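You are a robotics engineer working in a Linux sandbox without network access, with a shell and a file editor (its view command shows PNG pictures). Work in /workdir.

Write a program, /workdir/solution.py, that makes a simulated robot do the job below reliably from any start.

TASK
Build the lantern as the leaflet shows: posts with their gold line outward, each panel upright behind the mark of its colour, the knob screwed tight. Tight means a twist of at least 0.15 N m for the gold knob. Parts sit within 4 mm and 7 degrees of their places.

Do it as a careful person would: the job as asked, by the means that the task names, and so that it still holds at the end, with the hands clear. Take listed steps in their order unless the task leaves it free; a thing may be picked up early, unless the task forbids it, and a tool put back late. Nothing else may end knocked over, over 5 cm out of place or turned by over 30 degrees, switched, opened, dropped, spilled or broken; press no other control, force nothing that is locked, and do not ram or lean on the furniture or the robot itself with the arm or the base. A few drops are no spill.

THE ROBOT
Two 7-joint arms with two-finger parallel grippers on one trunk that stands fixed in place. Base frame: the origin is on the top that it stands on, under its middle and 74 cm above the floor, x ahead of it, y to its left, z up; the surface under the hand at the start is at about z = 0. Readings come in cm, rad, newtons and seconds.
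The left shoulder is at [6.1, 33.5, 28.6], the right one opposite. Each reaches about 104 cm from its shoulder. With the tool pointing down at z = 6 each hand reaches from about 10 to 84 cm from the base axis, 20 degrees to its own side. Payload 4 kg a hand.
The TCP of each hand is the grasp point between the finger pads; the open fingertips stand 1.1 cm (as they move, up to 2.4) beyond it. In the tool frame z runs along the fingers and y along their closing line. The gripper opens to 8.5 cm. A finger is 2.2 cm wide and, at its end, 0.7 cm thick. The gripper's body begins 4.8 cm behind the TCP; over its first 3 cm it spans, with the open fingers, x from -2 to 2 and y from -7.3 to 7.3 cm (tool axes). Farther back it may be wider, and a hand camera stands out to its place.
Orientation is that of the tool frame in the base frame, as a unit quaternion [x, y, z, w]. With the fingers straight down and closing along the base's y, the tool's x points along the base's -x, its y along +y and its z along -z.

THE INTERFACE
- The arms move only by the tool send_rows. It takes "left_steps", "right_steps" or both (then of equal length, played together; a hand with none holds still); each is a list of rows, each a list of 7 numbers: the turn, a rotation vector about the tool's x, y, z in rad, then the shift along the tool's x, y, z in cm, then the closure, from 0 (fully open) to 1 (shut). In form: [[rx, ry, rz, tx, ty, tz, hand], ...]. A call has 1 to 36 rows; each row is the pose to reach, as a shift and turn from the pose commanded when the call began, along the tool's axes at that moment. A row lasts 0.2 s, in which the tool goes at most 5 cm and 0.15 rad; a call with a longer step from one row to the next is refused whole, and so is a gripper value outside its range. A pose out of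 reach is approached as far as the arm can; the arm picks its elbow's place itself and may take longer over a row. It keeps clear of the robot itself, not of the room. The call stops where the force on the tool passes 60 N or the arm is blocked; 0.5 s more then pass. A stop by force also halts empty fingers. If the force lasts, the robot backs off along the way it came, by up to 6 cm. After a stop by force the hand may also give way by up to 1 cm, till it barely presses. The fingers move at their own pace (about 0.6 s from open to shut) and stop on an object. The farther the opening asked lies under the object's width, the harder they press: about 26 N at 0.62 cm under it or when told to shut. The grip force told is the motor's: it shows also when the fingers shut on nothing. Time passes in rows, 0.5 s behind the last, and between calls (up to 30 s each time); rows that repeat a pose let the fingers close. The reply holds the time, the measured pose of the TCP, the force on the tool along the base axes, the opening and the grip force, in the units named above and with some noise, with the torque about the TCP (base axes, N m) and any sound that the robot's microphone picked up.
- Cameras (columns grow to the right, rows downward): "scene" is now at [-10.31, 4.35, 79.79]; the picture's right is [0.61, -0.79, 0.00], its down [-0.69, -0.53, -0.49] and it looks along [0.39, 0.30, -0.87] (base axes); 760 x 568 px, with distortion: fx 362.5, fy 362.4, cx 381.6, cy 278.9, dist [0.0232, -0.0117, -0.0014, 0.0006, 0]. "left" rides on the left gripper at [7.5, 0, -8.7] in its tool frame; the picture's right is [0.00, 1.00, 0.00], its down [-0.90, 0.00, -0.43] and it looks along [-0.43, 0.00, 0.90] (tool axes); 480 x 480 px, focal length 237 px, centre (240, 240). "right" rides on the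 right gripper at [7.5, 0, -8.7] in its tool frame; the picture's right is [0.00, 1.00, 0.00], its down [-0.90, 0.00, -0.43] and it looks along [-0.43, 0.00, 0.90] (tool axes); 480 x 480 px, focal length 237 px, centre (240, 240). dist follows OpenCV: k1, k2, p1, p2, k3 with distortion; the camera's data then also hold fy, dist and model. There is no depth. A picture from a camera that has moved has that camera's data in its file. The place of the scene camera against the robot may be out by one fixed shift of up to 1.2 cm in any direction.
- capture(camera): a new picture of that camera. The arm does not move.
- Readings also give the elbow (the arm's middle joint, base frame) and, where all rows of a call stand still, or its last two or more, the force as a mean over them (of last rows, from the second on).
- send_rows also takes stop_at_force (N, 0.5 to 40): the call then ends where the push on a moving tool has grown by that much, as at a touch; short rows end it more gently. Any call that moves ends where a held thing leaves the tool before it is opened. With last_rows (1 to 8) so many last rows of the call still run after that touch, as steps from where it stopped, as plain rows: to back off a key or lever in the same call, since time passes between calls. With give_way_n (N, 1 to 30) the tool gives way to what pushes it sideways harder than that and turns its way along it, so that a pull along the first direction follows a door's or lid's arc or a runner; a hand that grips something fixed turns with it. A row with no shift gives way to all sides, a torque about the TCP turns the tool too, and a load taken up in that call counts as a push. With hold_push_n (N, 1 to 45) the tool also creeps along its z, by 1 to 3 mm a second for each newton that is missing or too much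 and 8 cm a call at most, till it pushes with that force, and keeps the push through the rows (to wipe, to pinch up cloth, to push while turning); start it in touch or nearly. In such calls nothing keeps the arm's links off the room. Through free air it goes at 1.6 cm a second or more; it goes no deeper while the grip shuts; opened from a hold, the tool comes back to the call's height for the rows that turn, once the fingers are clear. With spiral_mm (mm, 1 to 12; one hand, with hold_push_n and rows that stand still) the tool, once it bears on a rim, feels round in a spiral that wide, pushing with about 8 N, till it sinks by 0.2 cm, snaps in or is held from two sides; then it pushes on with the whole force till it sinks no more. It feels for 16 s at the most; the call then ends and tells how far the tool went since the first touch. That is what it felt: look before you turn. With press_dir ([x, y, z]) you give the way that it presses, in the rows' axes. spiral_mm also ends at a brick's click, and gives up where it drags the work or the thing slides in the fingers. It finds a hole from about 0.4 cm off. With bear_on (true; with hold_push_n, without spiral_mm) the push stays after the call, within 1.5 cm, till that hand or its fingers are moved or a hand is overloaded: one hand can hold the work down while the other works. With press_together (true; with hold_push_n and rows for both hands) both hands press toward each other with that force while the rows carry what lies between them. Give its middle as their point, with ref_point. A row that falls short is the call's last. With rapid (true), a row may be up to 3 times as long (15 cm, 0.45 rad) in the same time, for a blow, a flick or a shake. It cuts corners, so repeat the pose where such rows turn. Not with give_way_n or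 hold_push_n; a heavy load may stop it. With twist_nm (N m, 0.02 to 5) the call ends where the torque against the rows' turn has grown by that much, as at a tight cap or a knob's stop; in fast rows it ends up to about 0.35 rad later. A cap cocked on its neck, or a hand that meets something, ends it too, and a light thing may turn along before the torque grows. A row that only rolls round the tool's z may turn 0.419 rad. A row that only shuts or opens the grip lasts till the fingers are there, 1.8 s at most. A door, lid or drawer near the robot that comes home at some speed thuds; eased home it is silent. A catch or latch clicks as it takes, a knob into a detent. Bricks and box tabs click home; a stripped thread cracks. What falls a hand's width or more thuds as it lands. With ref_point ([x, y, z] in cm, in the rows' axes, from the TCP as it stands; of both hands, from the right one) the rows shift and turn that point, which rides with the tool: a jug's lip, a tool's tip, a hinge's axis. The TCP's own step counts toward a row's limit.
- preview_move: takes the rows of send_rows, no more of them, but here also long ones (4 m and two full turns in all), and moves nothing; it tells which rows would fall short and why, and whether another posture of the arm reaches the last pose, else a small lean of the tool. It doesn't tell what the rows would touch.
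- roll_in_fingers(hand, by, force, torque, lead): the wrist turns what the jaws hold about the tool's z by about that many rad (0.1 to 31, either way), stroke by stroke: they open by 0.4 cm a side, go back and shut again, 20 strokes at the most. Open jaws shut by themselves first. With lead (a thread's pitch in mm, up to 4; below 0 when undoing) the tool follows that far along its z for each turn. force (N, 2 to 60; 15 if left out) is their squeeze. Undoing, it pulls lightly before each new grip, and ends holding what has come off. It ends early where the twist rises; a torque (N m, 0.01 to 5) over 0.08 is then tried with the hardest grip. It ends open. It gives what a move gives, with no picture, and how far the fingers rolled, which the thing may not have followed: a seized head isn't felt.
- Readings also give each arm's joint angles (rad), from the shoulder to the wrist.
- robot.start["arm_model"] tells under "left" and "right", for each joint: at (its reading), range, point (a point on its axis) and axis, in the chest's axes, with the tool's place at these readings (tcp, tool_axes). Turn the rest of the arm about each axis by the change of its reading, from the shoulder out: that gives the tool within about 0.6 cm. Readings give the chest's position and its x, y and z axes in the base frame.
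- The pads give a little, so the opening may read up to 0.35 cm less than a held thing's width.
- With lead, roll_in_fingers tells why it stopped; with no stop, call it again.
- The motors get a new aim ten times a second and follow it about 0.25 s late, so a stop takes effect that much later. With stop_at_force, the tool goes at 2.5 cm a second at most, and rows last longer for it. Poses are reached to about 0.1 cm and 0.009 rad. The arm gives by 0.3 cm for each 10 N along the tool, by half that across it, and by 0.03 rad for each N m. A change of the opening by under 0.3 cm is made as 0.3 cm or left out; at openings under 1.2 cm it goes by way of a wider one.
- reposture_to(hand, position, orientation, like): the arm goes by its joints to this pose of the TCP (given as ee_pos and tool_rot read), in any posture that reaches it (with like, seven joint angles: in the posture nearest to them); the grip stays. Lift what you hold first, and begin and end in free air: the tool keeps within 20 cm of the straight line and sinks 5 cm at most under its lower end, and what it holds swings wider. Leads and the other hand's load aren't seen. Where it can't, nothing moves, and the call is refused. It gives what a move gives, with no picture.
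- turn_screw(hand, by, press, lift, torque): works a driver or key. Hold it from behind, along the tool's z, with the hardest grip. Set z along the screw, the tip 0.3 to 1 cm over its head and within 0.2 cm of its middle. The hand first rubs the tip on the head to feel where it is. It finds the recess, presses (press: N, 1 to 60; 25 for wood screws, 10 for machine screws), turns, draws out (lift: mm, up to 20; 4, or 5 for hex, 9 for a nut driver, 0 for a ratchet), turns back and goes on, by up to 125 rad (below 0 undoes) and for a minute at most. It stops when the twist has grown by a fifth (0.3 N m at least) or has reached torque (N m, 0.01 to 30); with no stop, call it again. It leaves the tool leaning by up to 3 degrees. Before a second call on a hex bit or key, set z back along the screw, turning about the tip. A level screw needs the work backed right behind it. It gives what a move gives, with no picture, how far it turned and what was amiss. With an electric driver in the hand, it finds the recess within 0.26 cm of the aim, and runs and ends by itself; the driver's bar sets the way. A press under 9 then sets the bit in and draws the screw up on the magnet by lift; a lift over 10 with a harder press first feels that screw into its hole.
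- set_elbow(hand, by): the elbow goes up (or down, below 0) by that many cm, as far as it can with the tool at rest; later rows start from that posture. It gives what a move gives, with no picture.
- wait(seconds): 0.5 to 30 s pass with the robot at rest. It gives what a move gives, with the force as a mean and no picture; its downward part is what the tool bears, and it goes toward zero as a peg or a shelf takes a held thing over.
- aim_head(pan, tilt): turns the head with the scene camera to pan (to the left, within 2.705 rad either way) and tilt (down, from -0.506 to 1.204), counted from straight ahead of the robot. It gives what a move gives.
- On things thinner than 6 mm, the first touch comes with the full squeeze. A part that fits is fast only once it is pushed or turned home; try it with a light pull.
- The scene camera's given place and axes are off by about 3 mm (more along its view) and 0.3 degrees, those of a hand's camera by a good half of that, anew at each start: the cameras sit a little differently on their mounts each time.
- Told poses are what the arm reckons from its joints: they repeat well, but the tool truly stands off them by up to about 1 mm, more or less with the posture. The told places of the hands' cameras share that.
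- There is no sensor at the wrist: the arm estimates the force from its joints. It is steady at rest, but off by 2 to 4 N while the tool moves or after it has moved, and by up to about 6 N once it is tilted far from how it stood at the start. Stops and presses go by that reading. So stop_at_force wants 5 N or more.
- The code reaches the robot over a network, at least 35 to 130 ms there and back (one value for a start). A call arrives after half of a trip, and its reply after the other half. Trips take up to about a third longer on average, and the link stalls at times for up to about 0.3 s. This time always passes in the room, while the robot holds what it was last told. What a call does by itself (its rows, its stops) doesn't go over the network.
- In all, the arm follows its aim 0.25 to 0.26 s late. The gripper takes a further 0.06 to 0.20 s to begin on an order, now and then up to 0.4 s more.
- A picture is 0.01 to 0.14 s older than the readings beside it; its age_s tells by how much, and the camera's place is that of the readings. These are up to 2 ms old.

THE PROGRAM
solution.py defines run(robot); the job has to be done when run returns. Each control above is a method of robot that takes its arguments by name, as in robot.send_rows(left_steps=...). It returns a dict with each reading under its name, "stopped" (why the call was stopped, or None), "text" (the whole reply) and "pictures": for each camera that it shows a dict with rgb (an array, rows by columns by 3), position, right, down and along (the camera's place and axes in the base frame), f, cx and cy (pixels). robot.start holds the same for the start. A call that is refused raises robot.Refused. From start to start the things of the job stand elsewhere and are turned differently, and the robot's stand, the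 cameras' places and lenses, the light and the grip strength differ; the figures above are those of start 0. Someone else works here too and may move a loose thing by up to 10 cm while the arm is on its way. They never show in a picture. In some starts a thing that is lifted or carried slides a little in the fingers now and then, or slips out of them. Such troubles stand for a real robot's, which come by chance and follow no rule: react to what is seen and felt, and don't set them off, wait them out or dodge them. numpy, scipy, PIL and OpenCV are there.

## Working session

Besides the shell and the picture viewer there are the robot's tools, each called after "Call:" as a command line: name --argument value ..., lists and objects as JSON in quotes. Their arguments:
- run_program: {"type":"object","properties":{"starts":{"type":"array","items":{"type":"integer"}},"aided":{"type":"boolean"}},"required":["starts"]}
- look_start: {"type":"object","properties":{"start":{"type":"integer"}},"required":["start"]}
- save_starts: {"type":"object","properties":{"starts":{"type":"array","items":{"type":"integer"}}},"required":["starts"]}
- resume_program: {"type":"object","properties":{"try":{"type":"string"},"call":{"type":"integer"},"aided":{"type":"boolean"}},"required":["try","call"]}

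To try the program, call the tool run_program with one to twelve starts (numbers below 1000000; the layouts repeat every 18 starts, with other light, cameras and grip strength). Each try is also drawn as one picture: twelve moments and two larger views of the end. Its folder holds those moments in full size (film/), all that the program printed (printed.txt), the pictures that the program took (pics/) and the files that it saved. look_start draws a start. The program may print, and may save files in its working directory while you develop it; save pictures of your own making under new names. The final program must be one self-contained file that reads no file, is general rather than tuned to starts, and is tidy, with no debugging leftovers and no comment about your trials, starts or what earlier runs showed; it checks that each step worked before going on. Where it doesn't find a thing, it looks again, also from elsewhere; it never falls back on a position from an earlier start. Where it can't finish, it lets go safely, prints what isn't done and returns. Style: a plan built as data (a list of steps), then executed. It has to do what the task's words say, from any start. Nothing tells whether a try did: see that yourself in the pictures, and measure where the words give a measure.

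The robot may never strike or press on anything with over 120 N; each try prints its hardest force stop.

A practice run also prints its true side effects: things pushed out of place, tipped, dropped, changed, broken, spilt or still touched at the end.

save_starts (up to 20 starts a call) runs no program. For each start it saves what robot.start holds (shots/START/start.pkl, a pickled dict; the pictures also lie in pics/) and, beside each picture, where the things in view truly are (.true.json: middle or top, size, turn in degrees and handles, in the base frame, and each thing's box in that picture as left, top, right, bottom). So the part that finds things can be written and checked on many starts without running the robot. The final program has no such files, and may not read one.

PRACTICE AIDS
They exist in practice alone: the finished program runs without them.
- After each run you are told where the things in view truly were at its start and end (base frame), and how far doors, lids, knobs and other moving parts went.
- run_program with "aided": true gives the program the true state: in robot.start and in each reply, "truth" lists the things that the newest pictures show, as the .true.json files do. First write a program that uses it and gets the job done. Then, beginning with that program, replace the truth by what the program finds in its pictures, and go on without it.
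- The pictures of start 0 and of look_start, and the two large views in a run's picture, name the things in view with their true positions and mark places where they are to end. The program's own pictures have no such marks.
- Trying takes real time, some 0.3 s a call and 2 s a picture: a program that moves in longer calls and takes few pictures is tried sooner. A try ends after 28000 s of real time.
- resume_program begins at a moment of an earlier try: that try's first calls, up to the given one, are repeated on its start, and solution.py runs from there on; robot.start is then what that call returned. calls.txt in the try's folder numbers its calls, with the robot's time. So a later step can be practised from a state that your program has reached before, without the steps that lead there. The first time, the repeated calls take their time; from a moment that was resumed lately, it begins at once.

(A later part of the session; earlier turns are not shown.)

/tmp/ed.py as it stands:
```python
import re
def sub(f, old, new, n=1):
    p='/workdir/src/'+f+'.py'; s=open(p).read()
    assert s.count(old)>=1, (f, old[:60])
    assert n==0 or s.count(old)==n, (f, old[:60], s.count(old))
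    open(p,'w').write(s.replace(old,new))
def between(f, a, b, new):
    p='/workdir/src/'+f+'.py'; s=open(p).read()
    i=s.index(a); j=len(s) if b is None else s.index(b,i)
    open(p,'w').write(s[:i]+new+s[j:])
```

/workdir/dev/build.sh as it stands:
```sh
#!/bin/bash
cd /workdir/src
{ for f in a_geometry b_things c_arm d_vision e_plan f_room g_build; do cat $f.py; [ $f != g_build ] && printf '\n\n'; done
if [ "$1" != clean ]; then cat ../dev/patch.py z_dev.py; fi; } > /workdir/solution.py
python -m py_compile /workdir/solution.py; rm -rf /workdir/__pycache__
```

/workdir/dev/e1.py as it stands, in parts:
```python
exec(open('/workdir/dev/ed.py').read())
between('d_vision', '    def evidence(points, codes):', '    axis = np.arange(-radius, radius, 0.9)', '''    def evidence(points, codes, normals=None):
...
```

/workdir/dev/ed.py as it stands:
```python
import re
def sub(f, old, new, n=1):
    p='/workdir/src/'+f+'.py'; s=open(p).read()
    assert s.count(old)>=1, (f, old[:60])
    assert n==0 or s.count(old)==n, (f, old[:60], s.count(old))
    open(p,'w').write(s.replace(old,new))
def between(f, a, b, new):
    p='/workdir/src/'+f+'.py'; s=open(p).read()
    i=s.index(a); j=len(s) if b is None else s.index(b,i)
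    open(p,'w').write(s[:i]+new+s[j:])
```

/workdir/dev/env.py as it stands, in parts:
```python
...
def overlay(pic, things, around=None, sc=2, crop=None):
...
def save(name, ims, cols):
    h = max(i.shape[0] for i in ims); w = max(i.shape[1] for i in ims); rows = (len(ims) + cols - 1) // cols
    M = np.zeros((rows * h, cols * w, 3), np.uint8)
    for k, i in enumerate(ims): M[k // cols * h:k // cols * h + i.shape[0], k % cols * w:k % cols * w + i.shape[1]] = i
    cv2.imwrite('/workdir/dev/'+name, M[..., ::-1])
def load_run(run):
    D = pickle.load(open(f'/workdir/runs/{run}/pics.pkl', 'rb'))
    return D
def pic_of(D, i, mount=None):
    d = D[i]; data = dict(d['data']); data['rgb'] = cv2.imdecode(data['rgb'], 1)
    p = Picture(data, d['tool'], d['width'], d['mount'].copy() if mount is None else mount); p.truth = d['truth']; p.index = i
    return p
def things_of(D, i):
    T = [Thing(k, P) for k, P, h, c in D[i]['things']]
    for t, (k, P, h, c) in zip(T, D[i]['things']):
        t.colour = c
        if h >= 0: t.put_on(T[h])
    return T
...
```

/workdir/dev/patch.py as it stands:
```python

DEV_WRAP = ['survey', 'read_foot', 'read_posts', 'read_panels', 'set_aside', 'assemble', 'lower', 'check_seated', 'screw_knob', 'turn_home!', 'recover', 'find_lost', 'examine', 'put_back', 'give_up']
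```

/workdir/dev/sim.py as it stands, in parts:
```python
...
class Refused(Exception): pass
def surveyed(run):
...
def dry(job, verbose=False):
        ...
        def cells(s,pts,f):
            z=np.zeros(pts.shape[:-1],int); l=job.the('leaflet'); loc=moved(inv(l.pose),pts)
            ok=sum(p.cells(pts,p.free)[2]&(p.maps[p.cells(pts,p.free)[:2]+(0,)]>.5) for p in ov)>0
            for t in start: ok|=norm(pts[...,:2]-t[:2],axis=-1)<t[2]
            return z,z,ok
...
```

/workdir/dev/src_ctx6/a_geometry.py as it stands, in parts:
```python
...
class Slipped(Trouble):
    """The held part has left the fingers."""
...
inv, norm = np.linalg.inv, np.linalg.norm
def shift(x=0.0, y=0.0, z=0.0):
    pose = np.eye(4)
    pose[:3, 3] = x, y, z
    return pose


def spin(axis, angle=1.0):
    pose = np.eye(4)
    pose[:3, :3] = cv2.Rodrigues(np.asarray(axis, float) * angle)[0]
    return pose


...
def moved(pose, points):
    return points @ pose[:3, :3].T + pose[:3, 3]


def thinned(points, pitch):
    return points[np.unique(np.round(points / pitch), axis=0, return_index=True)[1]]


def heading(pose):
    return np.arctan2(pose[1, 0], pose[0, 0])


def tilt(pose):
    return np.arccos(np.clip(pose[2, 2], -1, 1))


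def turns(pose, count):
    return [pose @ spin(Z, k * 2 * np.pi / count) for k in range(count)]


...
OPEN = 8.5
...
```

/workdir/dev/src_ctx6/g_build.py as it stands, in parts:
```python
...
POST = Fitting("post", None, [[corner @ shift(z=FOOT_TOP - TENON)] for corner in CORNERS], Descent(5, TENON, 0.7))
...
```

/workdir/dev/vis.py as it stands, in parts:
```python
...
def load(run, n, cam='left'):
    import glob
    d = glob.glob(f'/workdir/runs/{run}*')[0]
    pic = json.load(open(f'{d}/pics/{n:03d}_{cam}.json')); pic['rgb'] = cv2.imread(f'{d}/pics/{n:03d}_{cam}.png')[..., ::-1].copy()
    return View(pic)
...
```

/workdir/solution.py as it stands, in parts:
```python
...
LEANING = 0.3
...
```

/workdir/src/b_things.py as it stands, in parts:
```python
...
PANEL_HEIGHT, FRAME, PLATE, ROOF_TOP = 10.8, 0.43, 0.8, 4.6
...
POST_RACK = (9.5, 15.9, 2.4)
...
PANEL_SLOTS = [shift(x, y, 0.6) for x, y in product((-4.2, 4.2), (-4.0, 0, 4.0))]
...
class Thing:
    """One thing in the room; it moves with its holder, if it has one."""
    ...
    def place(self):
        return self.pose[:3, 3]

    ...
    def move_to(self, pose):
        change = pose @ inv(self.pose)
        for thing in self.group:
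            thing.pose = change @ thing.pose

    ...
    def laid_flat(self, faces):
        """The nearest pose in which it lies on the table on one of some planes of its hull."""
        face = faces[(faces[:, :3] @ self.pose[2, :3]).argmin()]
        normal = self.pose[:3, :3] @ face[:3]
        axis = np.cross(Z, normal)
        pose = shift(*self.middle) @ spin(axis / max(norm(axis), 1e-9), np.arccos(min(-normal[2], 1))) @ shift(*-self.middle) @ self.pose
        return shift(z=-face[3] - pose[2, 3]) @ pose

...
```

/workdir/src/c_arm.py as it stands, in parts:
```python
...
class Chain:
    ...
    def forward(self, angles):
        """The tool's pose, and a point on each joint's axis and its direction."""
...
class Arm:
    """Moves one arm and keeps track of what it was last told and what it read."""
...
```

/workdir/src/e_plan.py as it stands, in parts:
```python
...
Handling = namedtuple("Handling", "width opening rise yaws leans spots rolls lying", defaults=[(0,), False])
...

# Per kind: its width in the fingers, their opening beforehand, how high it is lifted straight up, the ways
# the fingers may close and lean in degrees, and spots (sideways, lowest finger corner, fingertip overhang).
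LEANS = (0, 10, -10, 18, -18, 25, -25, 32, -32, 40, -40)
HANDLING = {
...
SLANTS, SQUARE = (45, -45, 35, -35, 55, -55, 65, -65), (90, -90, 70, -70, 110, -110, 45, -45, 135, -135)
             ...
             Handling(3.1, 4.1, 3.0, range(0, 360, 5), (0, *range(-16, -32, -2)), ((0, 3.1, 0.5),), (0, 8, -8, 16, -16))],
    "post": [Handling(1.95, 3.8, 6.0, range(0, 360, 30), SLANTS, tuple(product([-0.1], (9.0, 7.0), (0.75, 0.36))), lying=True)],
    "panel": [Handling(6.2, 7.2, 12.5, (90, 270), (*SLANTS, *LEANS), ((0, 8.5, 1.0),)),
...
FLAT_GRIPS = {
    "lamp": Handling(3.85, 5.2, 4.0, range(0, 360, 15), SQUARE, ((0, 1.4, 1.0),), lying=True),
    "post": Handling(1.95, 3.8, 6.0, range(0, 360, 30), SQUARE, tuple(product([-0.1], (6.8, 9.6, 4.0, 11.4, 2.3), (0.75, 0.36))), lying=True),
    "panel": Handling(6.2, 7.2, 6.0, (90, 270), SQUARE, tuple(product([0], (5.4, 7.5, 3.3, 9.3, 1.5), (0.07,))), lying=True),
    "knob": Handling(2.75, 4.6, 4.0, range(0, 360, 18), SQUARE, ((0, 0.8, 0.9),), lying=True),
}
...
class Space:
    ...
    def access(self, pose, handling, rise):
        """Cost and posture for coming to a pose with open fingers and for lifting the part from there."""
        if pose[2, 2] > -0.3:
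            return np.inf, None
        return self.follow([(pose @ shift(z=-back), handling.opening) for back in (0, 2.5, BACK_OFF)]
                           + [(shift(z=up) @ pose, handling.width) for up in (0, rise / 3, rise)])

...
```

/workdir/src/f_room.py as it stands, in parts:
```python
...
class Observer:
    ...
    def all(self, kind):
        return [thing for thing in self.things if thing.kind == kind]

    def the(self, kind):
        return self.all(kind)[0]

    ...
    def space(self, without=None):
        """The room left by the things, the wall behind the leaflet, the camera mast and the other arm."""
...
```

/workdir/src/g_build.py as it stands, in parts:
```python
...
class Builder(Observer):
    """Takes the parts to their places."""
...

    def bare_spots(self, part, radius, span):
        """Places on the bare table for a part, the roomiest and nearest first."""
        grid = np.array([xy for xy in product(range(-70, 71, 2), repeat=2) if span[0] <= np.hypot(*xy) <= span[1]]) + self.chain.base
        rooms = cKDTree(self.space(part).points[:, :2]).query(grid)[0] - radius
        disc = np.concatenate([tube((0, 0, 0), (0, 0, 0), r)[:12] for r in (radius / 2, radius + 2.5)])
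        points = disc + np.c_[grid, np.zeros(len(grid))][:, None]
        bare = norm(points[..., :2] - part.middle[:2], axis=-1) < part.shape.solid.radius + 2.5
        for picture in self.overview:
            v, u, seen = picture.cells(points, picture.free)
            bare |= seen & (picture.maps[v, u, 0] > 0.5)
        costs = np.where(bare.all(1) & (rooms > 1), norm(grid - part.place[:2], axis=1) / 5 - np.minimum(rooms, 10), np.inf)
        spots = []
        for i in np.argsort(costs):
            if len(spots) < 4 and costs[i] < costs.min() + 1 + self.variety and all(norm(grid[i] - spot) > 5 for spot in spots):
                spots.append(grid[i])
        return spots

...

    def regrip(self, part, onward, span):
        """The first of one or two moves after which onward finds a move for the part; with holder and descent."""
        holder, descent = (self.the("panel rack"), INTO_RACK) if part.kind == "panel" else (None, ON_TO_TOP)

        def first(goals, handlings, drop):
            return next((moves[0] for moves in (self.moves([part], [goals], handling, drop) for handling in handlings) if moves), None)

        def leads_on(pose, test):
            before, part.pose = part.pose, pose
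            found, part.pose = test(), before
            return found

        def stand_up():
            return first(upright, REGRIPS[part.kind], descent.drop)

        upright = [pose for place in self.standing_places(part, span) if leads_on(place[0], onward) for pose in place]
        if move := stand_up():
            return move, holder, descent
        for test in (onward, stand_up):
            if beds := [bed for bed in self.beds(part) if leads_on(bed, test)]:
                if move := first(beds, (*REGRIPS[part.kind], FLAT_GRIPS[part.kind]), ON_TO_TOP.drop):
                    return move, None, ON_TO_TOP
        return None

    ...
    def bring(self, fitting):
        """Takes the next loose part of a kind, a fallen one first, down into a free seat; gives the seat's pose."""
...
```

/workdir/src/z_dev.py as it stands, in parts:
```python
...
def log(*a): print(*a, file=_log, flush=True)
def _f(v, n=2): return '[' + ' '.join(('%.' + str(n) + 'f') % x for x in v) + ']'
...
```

```bash
cd /workdir; for f in runs/02[0-5]*/log.txt; do n=$(grep -c "left the tool" $f); echo "$f $n $(tail -1 $(dirname $f)/printed.txt | cut -c1-60)"; grep -B3 "left the tool" $f | grep -E "pinch|left the tool" | cut -c1-110; done 2>/dev/null | head -120
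```

```text
runs/020_start0/log.txt 0 Not done: read the panels' colours; have the foot within eas
runs/020_start12/log.txt 1 Not done: set post 2; set post 3; set post 4; set post 5; se
   #120 repo t241 [55.94 58.33 23.00] e [0.94 7.96 5.03] F [-0 1 -1] w 0.0 heard: thud stopped (left hand): th
runs/020_start7/log.txt 0 Not done: put the lamp over the rod; set post 1; set post 2;
runs/020_start9/log.txt 0 Not done: set post 3; set post 4; set post 5; set post 6; sl
runs/021_start1/log.txt 1 Not done: set post 1; set post 2; set post 3; set post 4; se
   #86 send t199 [54.06 75.70 28.78] e [-0.04 -0.01 0.01] F [-2 1 -2] w 0.0 stopped in row 8 (left hand): the 
runs/021_start10/log.txt 1 Not done: slide in cream panel 3; put on the crown; put on t
   #243 send t427 [52.71 69.54 29.22] e [0.01 -0.03 -0.03] F [0 -0 -1] w 0.0 stopped in row 8 (left hand): the
runs/021_start11/log.txt 0 Not done: screw the knob tight; take the hand clear
runs/021_start13/log.txt 1 Not done: screw the knob tight; take the hand clear
   #570 send t974 [35.65 27.07 8.03] e [-0.09 -0.01 -1.95] F [0 2 -1] w 0.0 stopped in row 1 (left hand): the 
runs/021_start14/log.txt 0 Not done: screw the knob tight; take the hand clear
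runs/021_start15/log.txt 1 
   #695 send t1101 [35.46 51.59 14.57] e [0.02 0.02 -0.00] F [-1 1 -4] w 0.0 stopped in row 5 (left hand): the
runs/021_start16/log.txt 2 Not done: set post 3; set post 4; set post 5; set post 6; sl
   #119 send t239 [49.68 79.70 23.93] e [-0.04 -0.07 -5.47] F [-1 0 0] w 0.0 stopped in row 5 (left hand): the
   #191 repo t384 [61.23 62.53 32.09] e [7.15 19.77 -3.88] F [0 -1 -0] w 0.0 heard: thud stopped (left hand): 
runs/021_start2/log.txt 0 Not done: screw the knob tight; take the hand clear
runs/021_start4/log.txt 0 Not done: screw the knob tight; take the hand clear
runs/021_start5/log.txt 0 Not done: screw the knob tight; take the hand clear
runs/021_start6/log.txt 0 Not done: screw the knob tight; take the hand clear
runs/021_start8/log.txt 0 Not done: slide in cream panel 1; slide in cream panel 2; sl
runs/022_start18/log.txt 0 Not done: slide in red panel 2; slide in red panel 3; slide 
runs/022_start21/log.txt 2 Not done: set post 1; set post 2; set post 3; set post 4; se
   #85 send t200 [47.49 73.97 13.31] e [-0.02 -0.04 0.04] F [2 3 2] w 0.0 stopped in row 3 (left hand): the he
   #114 send t257 [51.05 70.49 13.87] e [-0.00 -0.03 -0.03] F [0 2 1] w 0.0 stopped in row 3 (left hand): the 
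runs/022_start23/log.txt 0 The lantern is built.
runs/022_start25/log.txt 0 Not done: slide in cream panel 2; slide in cream panel 3; pu
runs/022_start29/log.txt 1 Not done: set post 4; set post 5; set post 6; slide in red p
   #187 repo t365 [40.98 69.56 34.63] e [1.53 1.69 -4.00] F [-1 -1 1] w 0.0 heard: thud stopped (left hand): t
runs/022_start35/log.txt 0 Not done: slide in cream panel 2; slide in cream panel 3; pu
runs/025_start36/log.txt 1 Not done: set post 4; set post 5; set post 6; slide in red p
  pinch post t460 w 1.56 lean -10
   #219 repo t468 [26.33 61.10 32.57] e [-0.40 0.31 -0.03] F [-2 1 -0] w 0.0 heard: thud stopped (left hand): 
runs/025_start39/log.txt 0 Not done: set post 1; set post 2; set post 3; set post 4; se
runs/025_start43/log.txt 0 The lantern is built.
runs/025_start47/log.txt 0 The lantern is built.
runs/025_start49/log.txt 0 The lantern is built.
runs/025_start53/log.txt 0 Not done: slide in red panel 3; slide in cream panel 1; slid
```

```bash
cd /workdir; ls runs/021_start1; cat > dev/t39.py <<'EOF'
exec(open('/workdir/dev/env.py').read())
import re
for run in '020_start12 021_start1 021_start10 021_start16 022_start21 022_start29 025_start36 025_start39'.split():
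    D=load_run(run); seen=set()
    for i,d in enumerate(D):
        for t in d['truth']:
            if t['name'].endswith('post') and t['tilt']>4 and t['centre'][2]<12:
                k=(tuple(np.round(np.array(t['centre'])/2)),)
                if k not in seen:
                    seen.add(k); T={k:P for k,P,h,c in d['things']}
                    print(run,i,d['call'],t['centre'],t['tilt'],'in rack',moved(inv(T['post rack']),np.array(t['centre'])).round(0),'foot %.0f'%norm(T['foot'][:2,3]-t['centre'][:2]))
EOF
python dev/t39.py; ls runs/021_start10/ runs/021_start10/film | head -30
```

```text
calls.txt
film
film.png
log.txt
pics
pics.pkl
printed.txt
solution.py
020_start12 36 124 [46.7, 58.3, 0.9] 90 in rack [-1. 23.  1.] foot 10
021_start1 27 90 [53.4, 75.1, 7.7] 13 in rack [-3.  1.  8.] foot 25
021_start16 58 195 [54.7, 55.1, 0.7] 91 in rack [-20.  17.   1.] foot 15
022_start21 27 90 [51.2, 75.7, 7.7] 16 in rack [1. 2. 8.] foot 28
022_start21 37 120 [54.5, 72.1, 7.7] 15 in rack [-4.  2.  8.] foot 25
022_start29 55 192 [36.5, 65.8, 1.9] 98 in rack [ 3. 14.  2.] foot 26
022_start29 72 236 [35.0, 57.1, -73.3] 91 in rack [ -3.  20. -73.] foot 23
025_start36 66 223 [25.7, 51.9, 2.7] 90 in rack [25. -8.  3.] foot 7
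025_start36 106 333 [29.4, 40.0, 9.4] 6 in rack [ 31. -18.   9.] foot 7
025_start36 119 385 [28.8, 40.3, 9.3] 10 in rack [ 31. -18.   9.] foot 7
025_start36 139 466 [3.1, 72.5, 9.5] 12 in rack [-2.  7. 10.] foot 37
025_start36 143 486 [4.6, 67.5, 3.0] 90 in rack [0. 2. 3.] foot 33
025_start36 169 553 [46.0, 70.9, 3.6] 89 in rack [40. 16.  4.] foot 29
025_start36 170 559 [46.0, 70.9, 0.8] 90 in rack [40. 16.  1.] foot 29
025_start36 176 585 [39.4, 74.1, 0.8] 90 in rack [32. 17.  1.] foot 29
025_start39 34 112 [48.7, 54.0, 9.4] 5 in rack [ 13. -21.   9.] foot 7
025_start39 46 161 [54.5, 50.3, 2.8] 90 in rack [ 20. -19.   3.] foot 4
runs/021_start10/:
calls.txt
film
film.png
log.txt
pics
pics.pkl
printed.txt
solution.py

runs/021_start10/film:
00_0s.png
01_49s.png
02_101s.png
03_149s.png
04_217s.png
05_300s.png
06_421s.png
07_588s.png
08_806s.png
09_943s.png
10_1102s.png
11_1228s.png
```

```bash
cd /workdir; grep -vE "agree|search|best foot" runs/025_start36/log.txt | awk '/#5[2-9][0-9]|#6[0-9][0-9]/{p=1} p' | grep -vE "fit (roof|crown|knob|panel rack|post rack|foot)" | cut -c1-190 | head -70; echo; grep -vE "agree|search|best foot" runs/022_start29/log.txt | awk '/#187/{p=1} p' | grep -vE "fit (roof|crown|knob|panel rack|post rack|foot)" | cut -c1-190 | head -30
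```

```text
FIND_LOST #522 post
  best post [161, 162] [0.00 0.00 0.00] d [0.09 -0.21 0.04] [-14 -22 -7] z 0.94 T [1.88 -3.71 -4.74] yaw -169.7 tilt 90/1
  fallen post 0.23 [4.6 60.8 3.9] 93
  fit post [161, 162] s0.83 d [-0.77 -0.12 -0.25] [23 71 506] z 3.13 T [-0.03 0.18 -0.00] yaw -0.1 tilt 90/90
  fit post [161, 162] s0.89 d [0.80 0.20 -0.44] [32 -138 90] z 3.12 T [-0.00 0.04 0.02] yaw -6.8 tilt 90/90
  fit post [161, 162] s0.51 d [0.33 -0.15 -0.38] [-26 -23 319] z 2.91 T [0.05 0.04 -0.11] yaw -3.9 tilt 90/90
  fit post [161, 162] s0.50 d [1.12 -0.16 -0.27] [-14 -86 -318] z 2.76 T [0.05 0.19 -0.10] yaw -8.6 tilt 90/88
  fit post [161, 162] s0.48 d [1.02 0.02 0.19] [5 -79 -323] z 3.58 T [-0.00 0.36 0.07] yaw 8.6 tilt 90/97
  fit post [161, 162] s0.54 d [0.30 -0.49 0.31] [-129 -23 -27] z 2.56 T [-0.29 0.04 0.23] yaw 175.5 tilt 90/88
EXAMINE #532 post
  fit post [165, 166] s0.87 d [0.13 0.01 0.00] [-1 -10 28] z 3.25 T [-0.00 0.04 -0.04] yaw -0.7 tilt 90/90
  best post [165, 166] [1.41 1.39 1.33] d [-0.00 -0.00 -0.01] [-0 0 3] z 3.25 T [-0.00 0.04 -0.04] yaw -0.8 tilt 90/90
  fit post [165, 166] s0.87 d [0.01 0.00 0.00] [0 -1 0] z 3.25 T [-0.00 0.04 -0.04] yaw -0.3 tilt 90/90
ASSEMBLE #540 post
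SET_ASIDE #540 post
 moves post ['5.1@10'] q [-0.70 0.64 0.00 1.58 0.19 0.84 2.05] [-0.20 0.23 0.00 2.29 0.26 0.52 2.09] 0.8s
 moves post ['6.1@10'] q [-1.48 0.80 0.00 1.27 -0.03 1.24 -0.18] [-0.23 0.29 0.00 2.23 0.06 0.80 0.20] 0.9s
 moves post ['7.5@0'] q [-1.57 0.71 0.00 1.42 -0.00 1.01 -0.10] [-0.33 0.29 0.00 2.17 -0.00 0.68 -0.70] 1.0s
 moves post ['6.5@10'] q [-1.69 0.80 0.00 1.26 0.00 1.25 0.02] [-0.23 0.29 0.00 2.23 0.06 0.80 0.20] 0.9s
SET_ASIDE #540 post
 moves post ['6.3@10'] q [-1.60 0.80 0.00 1.28 0.02 1.24 0.09] [-0.23 0.29 0.00 2.23 0.06 0.80 0.20] 0.6s
 moves post ['5.6@10'] q [-1.50 0.75 0.00 1.35 -0.00 1.22 -0.01] [-0.23 0.27 0.00 2.22 0.06 0.82 0.20] 0.7s
 moves post ['6.6@10'] q [-1.71 0.81 0.00 1.25 0.04 1.25 0.18] [-0.23 0.29 0.00 2.23 0.06 0.80 0.20] 0.7s
 moves post ['7.2@0'] q [-1.43 0.72 0.00 1.40 -0.00 1.02 -0.08] [-0.33 0.29 0.00 2.17 -0.00 0.68 -0.70] 0.8s
 moves post ['10.2@65'] q [-0.94 1.22 -0.40 0.78 0.24 1.60 2.77] [-1.95 1.21 0.00 1.21 -0.96 1.51 -0.65] 0.3s
 moves post ['4.8@-55'] q [-1.05 1.09 0.00 1.14 -0.54 1.29 -0.79] [-1.91 1.09 0.00 1.29 -0.88 1.38 2.44] 0.4s
 moves post ['5.4@-65'] q [-0.96 0.80 0.00 1.80 -0.92 0.45 -1.37] [-1.95 1.21 0.00 1.21 -0.96 1.51 2.50] 1.0s
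 moves post ['6.3@45'] q [-0.56 0.85 0.00 2.22 -0.51 -0.73 0.04] [-1.85 0.99 0.00 1.35 -0.78 1.24 -0.80] 1.1s
 moves post ['7.1@70'] q [-1.55 0.67 0.00 1.94 0.08 0.88 -0.12] [-0.79 1.04 0.00 1.12 -0.09 1.32 -0.22] 1.8s
  fit post [167, 168] s0.70 d [-0.00 -0.00 -0.04] [-1 -0 0] z 3.25 T [0.00 -0.00 -0.04] yaw -0.3 tilt 90/90
  best post [167, 168] [0.70] d [-0.00 0.00 0.00] [0 0 -0] z 3.25 T [0.00 -0.00 -0.04] yaw -0.3 tilt 90/90
  best post [167, 168] [0.71 0.47 0.46] d [-0.00 0.00 0.00] [-0 -0 0] z 3.25 T [0.00 -0.00 -0.04] yaw -0.3 tilt 90/90
  pinch post t1175 w 2.21 lean 70
LOWER #552
  best post [169] [0.63 0.63 0.57] d [-0.07 -0.05 -0.00] [-5 7 2] z 3.76 T [-0.02 -0.06 -0.08] yaw 70.5 tilt 89/89
   #555 send t1185 [44.47 68.33 3.26] e [-0.01 -0.01 0.90] F [2 1 1] w 2.21 TOUCH
EXAMINE #557 post
  fit post [172, 173] s0.89 d [0.02 -0.12 0.06] [-5 -2 -42] z 0.96 T [-0.03 0.02 0.01] yaw 92.8 tilt 90/90
  best post [172, 173] [1.41 1.36 1.21] d [-0.01 -0.00 -0.00] [-0 0 -3] z 0.96 T [-0.03 0.02 0.02] yaw 92.2 tilt 90/90
  fit post [172, 173] s0.89 d [0.00 -0.00 0.00] [0 0 0] z 0.96 T [-0.03 0.02 0.02] yaw 92.2 tilt 90/90
SET_ASIDE #565 post
 moves post ['6.1@10'] q [-1.48 0.80 0.00 1.27 -0.03 1.24 -0.18] [-0.23 0.29 0.00 2.23 0.06 0.80 0.20] 0.8s
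 moves post ['6.0@10'] q [-1.58 0.79 0.00 1.27 -0.02 1.26 -0.08] [-0.23 0.27 0.00 2.22 0.06 0.82 0.20] 0.8s
 moves post ['6.5@10'] q [-1.69 0.80 0.00 1.26 0.00 1.25 0.02] [-0.23 0.29 0.00 2.23 0.06 0.80 0.20] 0.8s
 moves post ['6.0@10'] q [-1.38 0.82 0.00 1.23 -0.05 1.26 -0.27] [-0.23 0.29 0.00 2.23 0.06 0.80 0.20] 0.8s
SET_ASIDE #565 post
 moves post ['4.8@10'] q [-0.81 0.82 0.00 1.20 -0.04 1.29 -0.19] [-0.43 0.38 0.00 2.04 -0.13 0.87 -0.51] 0.8s
 moves post ['5.2@10'] q [-0.71 0.84 0.00 1.20 -0.05 1.28 -0.28] [-0.23 0.29 0.00 2.23 0.06 0.80 0.20] 0.8s
 moves post ['6.1@0'] q [-0.89 0.71 0.00 1.42 -0.00 1.01 -0.12] [-0.33 0.29 0.00 2.17 -0.00 0.68 -0.70] 0.9s
 moves post ['4.9@18'] q [-0.83 0.81 0.00 1.27 -0.06 1.38 -0.16] [-0.20 0.37 0.00 2.10 0.08 0.98 0.16] 0.9s
 moves post ['4.4@45'] q [-0.57 0.85 0.00 2.23 -0.51 -0.73 0.04] [-1.23 0.92 0.00 1.52 -0.88 1.11 -0.77] 1.2s
  fit post [174, 175] s0.77 d [0.00 -0.07 0.05] [-3 -0 0] z 0.94 T [-0.05 0.08 0.03] yaw 92.3 tilt 90/90
  best post [174, 175] [0.77] d [0.00 -0.00 0.00] [-0 -0 0] z 0.94 T [-0.05 0.08 0.03] yaw 92.3 tilt 90/90
  best post [174, 175] [0.77 0.47 0.45] d [0.00 -0.00 -0.00] [-0 -0 0] z 0.94 T [-0.05 0.08 0.03] yaw 92.3 tilt 90/90
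  pinch post t1254 w 3.80 lean 45
  TROUBLE set_aside the fingers did not close on the post as expected
  TROUBLE assemble the fingers did not close on the post as expected
RECOVER #578
  best roof [181, 182] [0.75 0.74] d [-0.00 0.00 0.00] [0 0 -0] z 0.00 T [-0.03 0.03 0.00] yaw 0.2 tilt 0/0
  best roof [181, 182] [0.75 0.75 0.75] d [0.00 -0.00 0.00] [0 0 -0] z 0.00 T [-0.04 0.03 0.00] yaw 0.3 tilt 0/0
  best post rack [181, 182] [0.78 0.78] d [-0.00 -0.04 0.00] [0 0 2] z 0.00 
  best post rack [181, 182] [0.78 0.64 0.58] d [0.00 -0.00 0.00] [0 0 0] z 0.00 
  best panel rack [181, 182] [0.77 0.76] d [-0.69 0.00 0.00] [0 0 -1] z 0.00 
  best panel rack [181, 182] [0.77 0.60 0.59] d [-0.00 -0.00 0.00] [0 0 0] z 0.00 
  best knob [181, 182] [0.62 0.62] d [0.00 0.00 0.00] [0 0 -1] z 0.00 
  best knob [181, 182] [0.62 0.51 0.40] d [-0.00 0.00 -0.00] [0 0 1] z 0.00 
  fit post [181, 182] s0.85 d [-0.00 -0.00 0.02] [-0 0 0] z 2.52 T [-0.02 0.01 -0.06] yaw 1.3 tilt 90/89
  fit post [181, 182] s0.00 d [0.00 -0.00 0.00] [0 -0 0] z 0.94 T [-6.65 3.28 0.03] yaw 74.3 tilt 90/90
  best post [181, 182] [0.00] d [0.00 -0.00 -0.00] [-0 -0 0] z 0.94 T [-6.65 3.28 0.03] yaw 74.3 tilt 90/90
  best post [181, 182] [0.00 0.00 0.00] d [0.00 0.00 -0.00] [-0 -0 0] z 0.94 T [-6.65 3.28 0.03] yaw 74.3 tilt 90/90

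   #187 repo t365 [40.98 69.56 34.63] e [1.53 1.69 -4.00] F [-1 -1 1] w 0.0 heard: thud stopped (left hand): the held thing left the tool; the commanded pose is now the measured one
  TROUBLE assemble the part slipped out of the fingers
RECOVER #187
FIND_LOST #204 post
  fit post [64, 65] s0.32 d [0.02 0.04 -0.01] [1 4 7] z 0.89 T [3.53 -3.62 -0.09] yaw 0.6 tilt 0/0
  fit post [64, 65] s0.22 d [-0.01 0.08 0.02] [-4 4 1] z 0.62 T [-0.45 7.03 -0.02] yaw -59.6 tilt 0/0
  fallen post 0.45 [41.5 70.2 3.1] 99
  fit post [64, 65] s0.79 d [0.11 0.15 -0.02] [10 -4 8] z 2.97 T [-0.00 -0.01 -0.10] yaw 0.1 tilt 98/98
  fit post [64, 65] s0.69 d [0.02 -0.25 0.22] [8 15 132] z 2.80 T [-0.09 0.07 0.15] yaw -178.7 tilt 98/99
  fit post [64, 65] s0.68 d [0.04 0.03 -0.45] [-57 -4 -155] z 0.72 T [0.02 0.16 0.16] yaw -178.7 tilt 98/81
  fit post [64, 65] s0.70 d [0.11 -0.21 -0.44] [19 -0 90] z 0.76 T [0.11 0.07 0.18] yaw -1.2 tilt 98/82
  fit post [64, 65] s0.65 d [0.22 1.32 0.14] [182 -26 -89] z 0.99 T [-0.55 -0.33 0.04] yaw -178.5 tilt 98/82
EXAMINE #213 post
  fit post [68, 69] s0.72 d [0.03 0.04 -0.02] [-1 0 -38] z 2.93 T [-0.00 -0.05 -0.05] yaw -0.2 tilt 98/98
  best post [68, 69] [1.16 1.11 0.91] d [0.01 -0.01 0.00] [0 0 -4] z 2.94 T [0.00 -0.06 -0.06] yaw -0.2 tilt 98/98
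  fit post [68, 69] s0.77 d [0.00 -0.00 -0.00] [-1 -0 -1] z 2.94 T [0.00 -0.06 -0.06] yaw -0.2 tilt 98/98
ASSEMBLE #221 post
SET_ASIDE #221 post
 moves post ['6.1@65'] q [-1.41 0.80 0.00 2.35 -1.79 0.75 2.42] [-1.64 0.90 0.00 1.95 -1.07 1.26 -0.28] 0.5s
  fit post [70, 71] s0.76 d [0.01 -0.01 0.05] [-0 2 0] z 2.94 T [0.06 -0.05 -0.06] yaw -0.1 tilt 98/98
  TROUBLE set_aside the fingers did not close on the post as expected
  TROUBLE assemble the fingers did not close on the post as expected
RECOVER #231
   #234 send t488 [27.04 63.28 34.01] e [-0.04 -0.07 0.01] F [-1 -1 -1] w 8.51 heard: thud, thud, thud
  fit post [77, 78] s0.12 d [-0.11 -0.04 0.26] [-0 4 1] z 2.94 T [9.80 1.89 5.64] yaw 2.2 tilt 0/98
ASSEMBLE #248 post
SET_ASIDE #248 post
 moves post ['6.1@65'] q [-1.41 0.80 0.00 2.35 -1.79 0.75 2.41] [-1.64 0.90 0.00 1.94 -1.06 1.26 -0.28] 0.8s
  fit post [79, 80] s0.12 d [0.12 -0.03 0.26] [1 -12 -2] z 2.94 T [9.88 1.79 5.64] yaw 1.2 tilt 0/98
  TROUBLE set_aside the post is not where it was
```

```bash
cd /workdir; sed -n 566,582p runs/025_start36/calls.txt | cut -c1-220; echo; sed -n 224,236p runs/022_start29/calls.txt | cut -c1-220; grep -n "pinch\|lying" runs/022_start29/solution.py | cut -c1-200 | head -20
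```

```text
566 1229.2 s reposture_to
567 1232.5 s reposture_to
568 1235.8 s reposture_to
569 1238.4 s reposture_to
570 1240.9 s reposture_to
571 1242.3 s send_rows
572 1242.3 s capture
573 1244.2 s send_rows
574 1244.2 s capture
575 1245.9 s send_rows
576 1250.0 s send_rows
577 1251.8 s send_rows
578 1253.5 s send_rows
579 1255.1 s send_rows
580 1258.5 s send_rows
581 1260.4 s send_rows
582 1265.7 s reposture_to

224 471.4 s send_rows
225 471.5 s capture
226 473.2 s send_rows
227 473.2 s capture
228 474.7 s send_rows
229 478.4 s send_rows
230 480.2 s send_rows
231 481.9 s send_rows
232 483.5 s send_rows
233 486.5 s send_rows
234 488.3 s send_rows
235 499.9 s reposture_to
236 499.9 s capture
1350:    def pinch(self, move):
1360:        self.pinch(move)
1557:        self.pinch(move)
```

```bash
cd /workdir; cat > dev/t40.py <<'EOF'
exec(open('/workdir/dev/env.py').read())
D=load_run('025_start36'); ims=[]
for i in (174,175):
    p=pic_of(D,i); T=things_of(D,i); part=[t for t in T if t.kind=='post' and t.place[2]<1.5 and tilt(t.pose)>1][0]
    print(part.pose, D[i]['tool'], D[i]['width'])
    ims.append(overlay(p,[part],T,sc=2))
    print([t for t in p.truth if t['tilt']>20])
save('o.png',ims,2)
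EOF
python dev/t40.py
```

```text
[[ 0.    -0.863 -0.505 49.464]
 [-0.     0.505 -0.863 76.754]
 [ 1.     0.    -0.     0.939]
 [ 0.     0.     0.     1.   ]] [[ 0.354  0.865  0.356 42.92 ]
 [ 0.612 -0.502  0.611 65.62 ]
 [ 0.707  0.002 -0.707  7.97 ]
 [ 0.     0.     0.     1.   ]] 3.9
[{'name': 'lantern post', 'centre': [46.0, 70.9, 0.8], 'size': [1.6, 2.2, 13.6], 'yaw': 60.0, 'tilt': 90, 'foot_top_z': [0.0, 1.6]}, {'name': 'lantern post', 'centre': [25.7, 51.9, 2.7], 'size': [1.6, 2.2, 13.6], 'yaw': 7.0, 'tilt': 90, 'foot_top_z': [1.5, 3.9]}]
[[ 0.    -0.863 -0.505 49.464]
 [-0.     0.505 -0.863 76.754]
 [ 1.     0.    -0.     0.939]
 [ 0.     0.     0.     1.   ]] [[ 0.354  0.865  0.356 36.88 ]
 [ 0.612 -0.502  0.611 71.59 ]
 [ 0.707  0.002 -0.707  7.92 ]
 [ 0.     0.     0.     1.   ]] 3.9
[{'name': 'lantern post', 'centre': [46.0, 70.9, 0.8], 'size': [1.6, 2.2, 13.6], 'yaw': 60.0, 'tilt': 90, 'foot_top_z': [0.0, 1.6]}, {'name': 'lantern post', 'centre': [25.7, 51.9, 2.7], 'size': [1.6, 2.2, 13.6], 'yaw': 7.0, 'tilt': 90, 'foot_top_z': [1.5, 3.9]}]
```

View /workdir/dev/o.png

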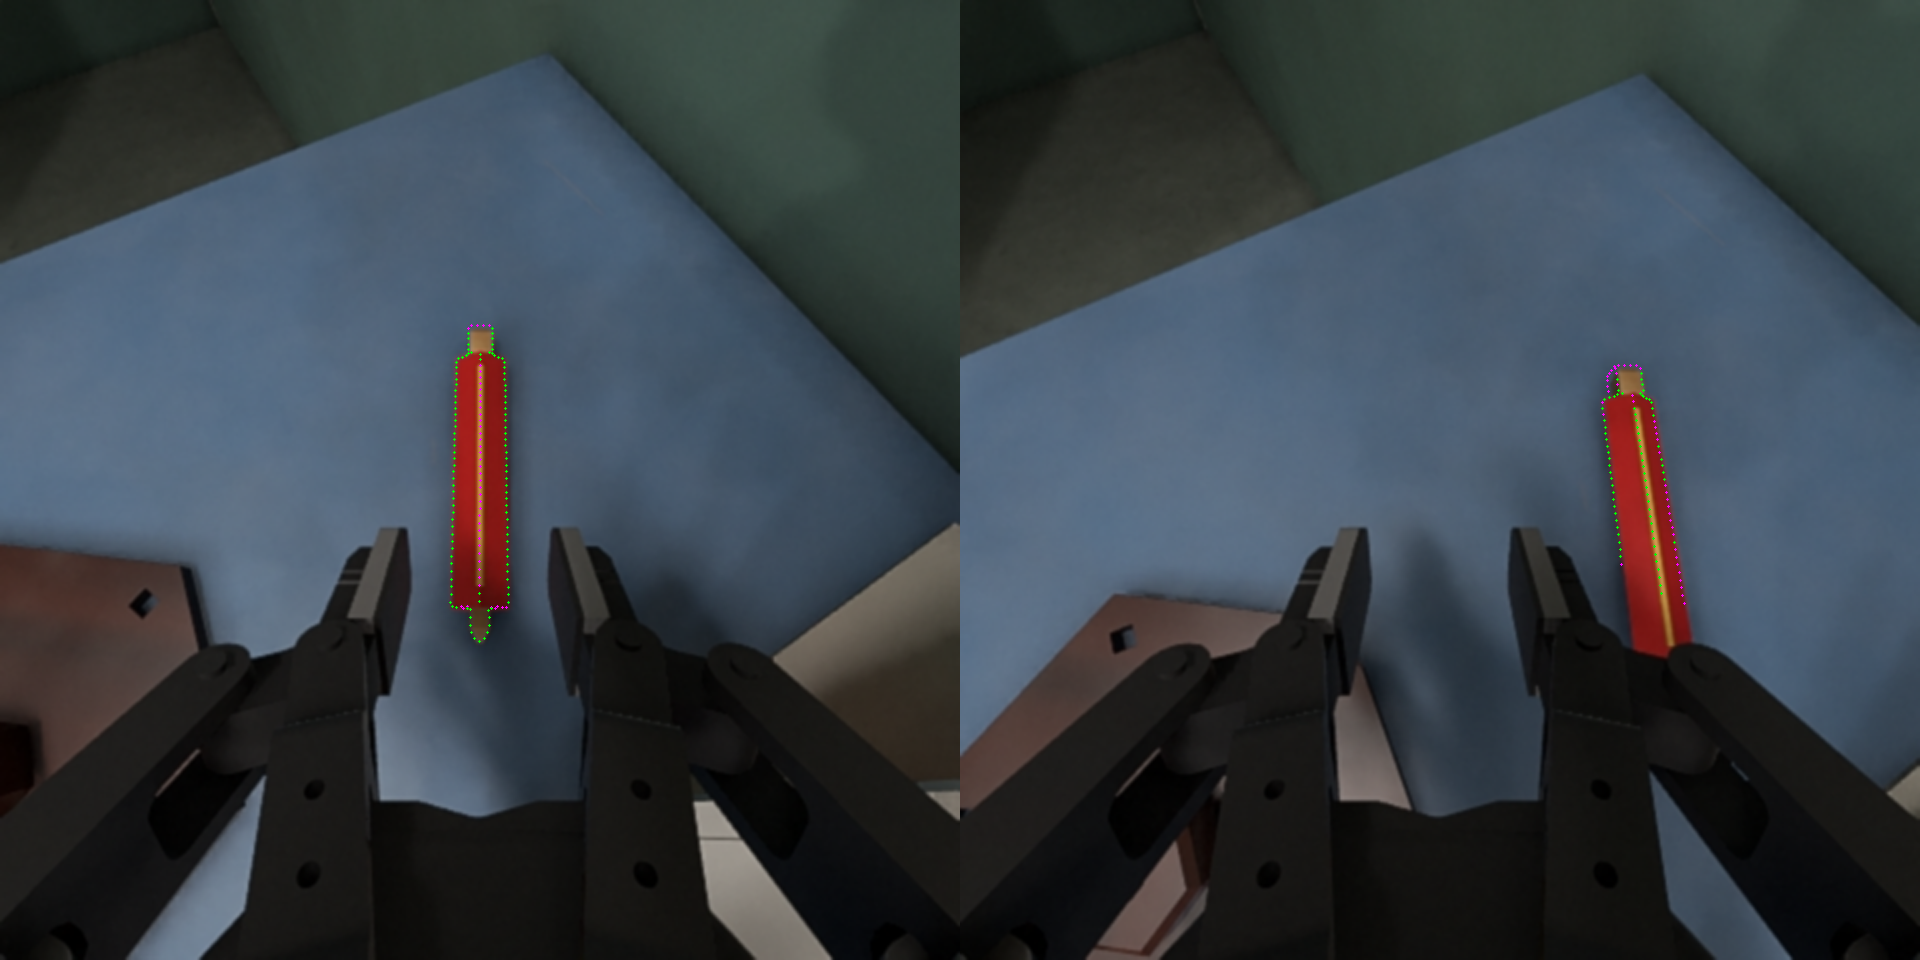

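```bash
cd /workdir; ls runs/025_start36/pics | wc -l; ls runs/025_start36/pics | sed -n '345,356p'; ls runs/025_start36/film; cat runs/025_start36/printed.txt | cut -c1-200 | tail -20; sed -n 1345,1358p runs/022_start29/solution.py
```

```text
376
605_left.json
605_left.png
611_left.json
611_left.png
614_left.json
614_left.png
616_left.json
616_left.png
618_left.json
618_left.png
625_left.json
625_left.png
00_0s.png
01_53s.png
02_103s.png
03_151s.png
04_225s.png
05_323s.png
06_407s.png
07_583s.png
08_817s.png
09_1017s.png
10_1196s.png
11_1342s.png
set post 4: the part slipped out of the fingers
set post 4: the post is not where it was
set post 4: the post does not go into its place
set post 4: the post is not in its slot
set post 4: the fingers did not close on the post as expected
set post 4: the post is not where it was
Not done: set post 4; set post 5; set post 6; slide in red panel 1; slide in red panel 2; slide in red panel 3; slide in cream panel 1; slide in cream panel 2; slide in cream panel 3; put on the crown
            return False
        self.way_out = ready[:3, 3]
        self.arm.go(part.pose @ move.grasp, step=1.0, stop_at_force=15)
        return True

    def pinch(self, move):
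        self.arm.grip(0)
        width = move.handling.width
        if not max(width - 0.65, width / 2) < self.arm.width < width + 0.3:
            self.arm.grip(move.handling.opening)
            raise Trouble(f"the fingers did not close on the {move.part.kind} as expected")

    def take(self, move, drop):
        """Grips a part, lifts it and brings it over its goal."""
```

```bash
cd /workdir; cp -r src dev/src_ctx7; cat > /tmp/e.py <<'EOF'
exec(open('/workdir/dev/ed.py').read())
sub('e_plan','''"post": [Handling(1.95, 3.8, 6.0, range(0, 360, 30), SLANTS, tuple(product([-0.1], (9.0, 7.0), (0.75, 0.36))), lying=True)],''',
 '''"post": [Handling(2.05, 3.4, 6.0, range(0, 360, 10), SLANTS, post_spots(9.0, 7.0, 11.0, 5.0), lying=True)],''')
sub('e_plan','''Handling(1.95, 3.8, 6.0, range(0, 360, 30), SQUARE, tuple(product([-0.1], (6.8, 9.6, 4.0, 11.4, 2.3), (0.75, 0.36))), lying=True),''',
 '''Handling(2.05, 3.4, 6.0, range(0, 360, 10), SQUARE, post_spots(6.8, 9.6, 4.0, 11.4, 2.3), lying=True),''')
sub('e_plan','''

# Per kind: its width''','''


def post_spots(*heights):
    return tuple((-0.1, height, depth) for depth in (0.65, 0.3, 0.05) for height in heights)


# Per kind: its width''')
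sub('e_plan','''        if pose[2, 2] > -0.3:
            return np.inf, None''','''        if pose[2, 2] > -0.3 or abs(pose[2, 1]) > 0.52:
            return np.inf, None''')
between('g_build','    def bare_spots(self','    def regrip(self','''    def bare_spots(self, part, rest, span, count):
        """A resting pose of a part shifted to places on the bare table, the roomiest and nearest first."""
        grid = np.array([(*xy, 0) for xy in product(range(-70, 71, 2), repeat=2) if span[0] <= np.hypot(*xy) <= span[1]])
        grid = grid + np.r_[self.chain.base, 0]
        outline = thinned(moved(rest, part.shape.skin) * (1, 1, 0), 2)
        rooms = cKDTree(self.space(part).points * (1, 1, 0)).query(outline + grid[:, None])[0].min(1)
        points = thinned(np.concatenate([outline + 2.5 * way for way in (X, -X, Y, -Y)]), 2) + grid[:, None]
        bare = norm((points - part.middle)[..., :2], axis=-1) < part.shape.solid.radius + 2.5
        for picture in self.overview:
            v, u, seen = picture.cells(points, picture.free)
            bare |= seen & (picture.maps[v, u, 0] > 0.5)
        costs = np.where(bare.all(1) & (rooms > 1.5), norm(grid - part.middle, axis=1) / 5 - np.minimum(rooms, 10), np.inf)
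        spots = []
        for i in np.argsort(costs):
            if len(spots) < count and costs[i] < costs.min() + 1 + self.variety and all(norm(grid[i] - spot) > 5 for spot in spots):
                spots.append(grid[i])
        return [shift(*spot) @ rest for spot in spots]

    def standing_places(self, part, span):
        """Where a part may be stood for a new grip, each place a list of poses: a bare spot or, for a panel, a slot."""
        if part.kind == "panel":
            slots = [self.the("panel rack").pose @ slot for slot in PANEL_SLOTS]
            return [turns(slot, 2) for slot in slots if all(norm(slot[:3, 3] - panel.place) > 2 for panel in self.all("panel"))]
        return [turns(spot, 1 if part.kind == "foot" else 12) for spot in self.bare_spots(part, spin(Z, heading(part.pose)), span, 4)]

    def beds(self, part):
        """Poses in which a part may be laid for a new grip; a panel goes on the post rack, its top jutting out."""
        solid, planes = part.shape.solid, part.shape.hull.planes
        if part.kind == "panel":
            flat = shift(-PANEL_HEIGHT / 2 - 1.8, 0, POST_RACK[2] + 0.2) @ spin(Y, np.pi / 2) @ spin(Z, np.pi / 2)
            return [bed for k, side in enumerate(turns(self.the("post rack").pose, 4))
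                    for bed in turns(side @ shift(POST_RACK[k % 2] / 2) @ flat, 2)]
        if part.kind not in FLAT_GRIPS or tilt(part.pose) < LEANING:
            return []
        flat = part.laid_flat(planes[abs(planes[:, 2]) < 0.01])
        flat = shift(*-moved(flat, solid.middle)[:2]) @ flat
        return [bed for side in turns(np.eye(4), 8) for bed in self.bare_spots(part, side @ flat, (34, 62), 2)]

''')
EOF
python /tmp/e.py; cat > dev/t36.py <<'EOF'
import sys; sys.argv=sys.argv[:1]
exec(open('/workdir/dev/sim.py').read())
for run,i,pose in pickle.load(open('dev/fallen.pkl','rb')):
  for flip in (0,1):
    D=load_run(run); job=surveyed(run); job.things=things_of(D,i); part=Thing('post',pose); job.things.append(part)
    if flip: part.move_to(part.pose@shift(z=13.6)@spin(X,np.pi))
    out,st=dry(job); t0=time.time()
    try: job.bring(POST); out.append('tilt %.0f'%np.degrees(tilt(part.pose)))
    except Trouble as e: out.append(str(e))
    print(run,'%.0fs'%(time.time()-t0),*out)
EOF
python dev/t36.py
```

```text
025_start39 9s po5@-65 [ASIDE post True by 14 tilt 0] po3@-18 tilt 0
025_start39 11s po7@35 [ASIDE post True by 22 tilt 0] po2@18 tilt 0
025_start36 53s po9@-45 [ASIDE post True by 28 tilt 90] po6@65 [ASIDE post True by 11 tilt 0] po4@10 tilt 0
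025_start36 9s po3@-55 [ASIDE post True by 31 tilt 0] po4@10 tilt 0
```

```bash
cd /workdir; cat > dev/patch_drop.py <<'EOF'

DEV_WRAP = ['survey', 'read_foot', 'read_posts', 'set_aside!', 'assemble', 'lower', 'check_seated', 'recover', 'find_lost', 'examine', 'put_back', 'give_up']
PLAN = [s for s in PLAN if 'panel' not in s.name][:12] + PLAN[-1:]
_F = dict(mode=None, done=set(), rng=None)
_take, _rows, _swing, _grip = Builder.take, Arm.rows, Arm.swing, Arm.grip
def take(self, move, drop):
    if _F['rng'] is None:
        _F['rng'] = np.random.default_rng(int(abs(self.mount).sum() * 1e6)); _F['odd'] = _F['rng'].integers(2)
    k = sum(p.kind == 'post' for p in self.the('foot').load)
    if move.part.kind == 'post' and k % 2 == _F['odd'] and k not in _F['done']:
        _F['done'].add(k); _F['mode'] = 'lift' if _F['rng'].random() < 0.35 else 'transit'
    _F['job'] = self
    try: _take(self, move, drop)
    finally: _F['mode'] = None
Builder.take = take
def _drop(arm, way):
    log('  INJECT', _F['mode'], _f(arm.pose[:3, 3])); _F['mode'] = None
    arm.closure = 1 - 3.0 / OPEN; arm.held = 0
    _rows(arm, [shift(*way * k) @ arm.aim for k in range(1, 5)])
    raise Slipped('injected')
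def swing(self, angles, pose=None):
    rng = _F['rng']
    if _F['mode'] == 'transit' and self.held and (pose is not None or rng.random() < 0.5):
        at = self.angles; mid = at + (angles - at) * rng.uniform(0.1, 0.85)
        _swing(self, mid); way = (self.chain.forward(mid + 0.05 * (angles - at))[0] - self.chain.forward(mid)[0])[:3, 3]
        _drop(self, way / norm(way) * 0.7)
    _swing(self, angles, pose)
def rows(self, poses, **o):
    rng = _F['rng']
    if _F['mode'] == 'lift' and self.held and len(poses) > 6:
        _rows(self, poses[:rng.integers(1, len(poses) - 1)]); _drop(self, np.r_[rng.normal(size=2) * 0.1, 0.4])
    return _rows(self, poses, **o)
def grip(self, width):
    _grip(self, width)
    if width == 0 and abs(self.aim[2, 2]) < 0.999 and self.aim[2, 3] < 9 and _F['done']:
        p = _F['job'].picture(); log('  GRIPPED', p.index, self.width, [(t['centre'], t['yaw'], t['tilt']) for t in p.truth if t['tilt'] > 3 and t['name'].endswith('post')])
Arm.swing, Arm.rows, Arm.grip = swing, rows, grip
EOF
cp dev/patch.py dev/patch_plain.py; cp dev/patch_drop.py dev/patch.py; dev/build.sh; python dev/sim.py 022_start18 021_start4 | cut -c1-400
```

```text
022_start18 r=28 39s 105 54 33 la7@40 fo2@15 [ASIDE foot True by 9 tilt 0] po3@18 po3@18 po4@18 po5@10 po5@-10 po6@25 pa9@40 pa11@40 pa11@55 [ASIDE panel True by 45 tilt 90] pa5@32 pa7@25 pa8@32 pa10@40 cr2@-12 ro3@12 kn6@45 [ASIDE knob True by 21 tilt 0] kn3@0
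021_start4 r=48 27s 65 33 34 la4@40 po2@-18 po3@-18 po3@-18 po3@-10 po4@-18 po4@18 pa4@10 pa5@18 pa5@-18 pa7@25 pa7@32 pa9@40 cr2@0 ro2@12 kn2@0
```

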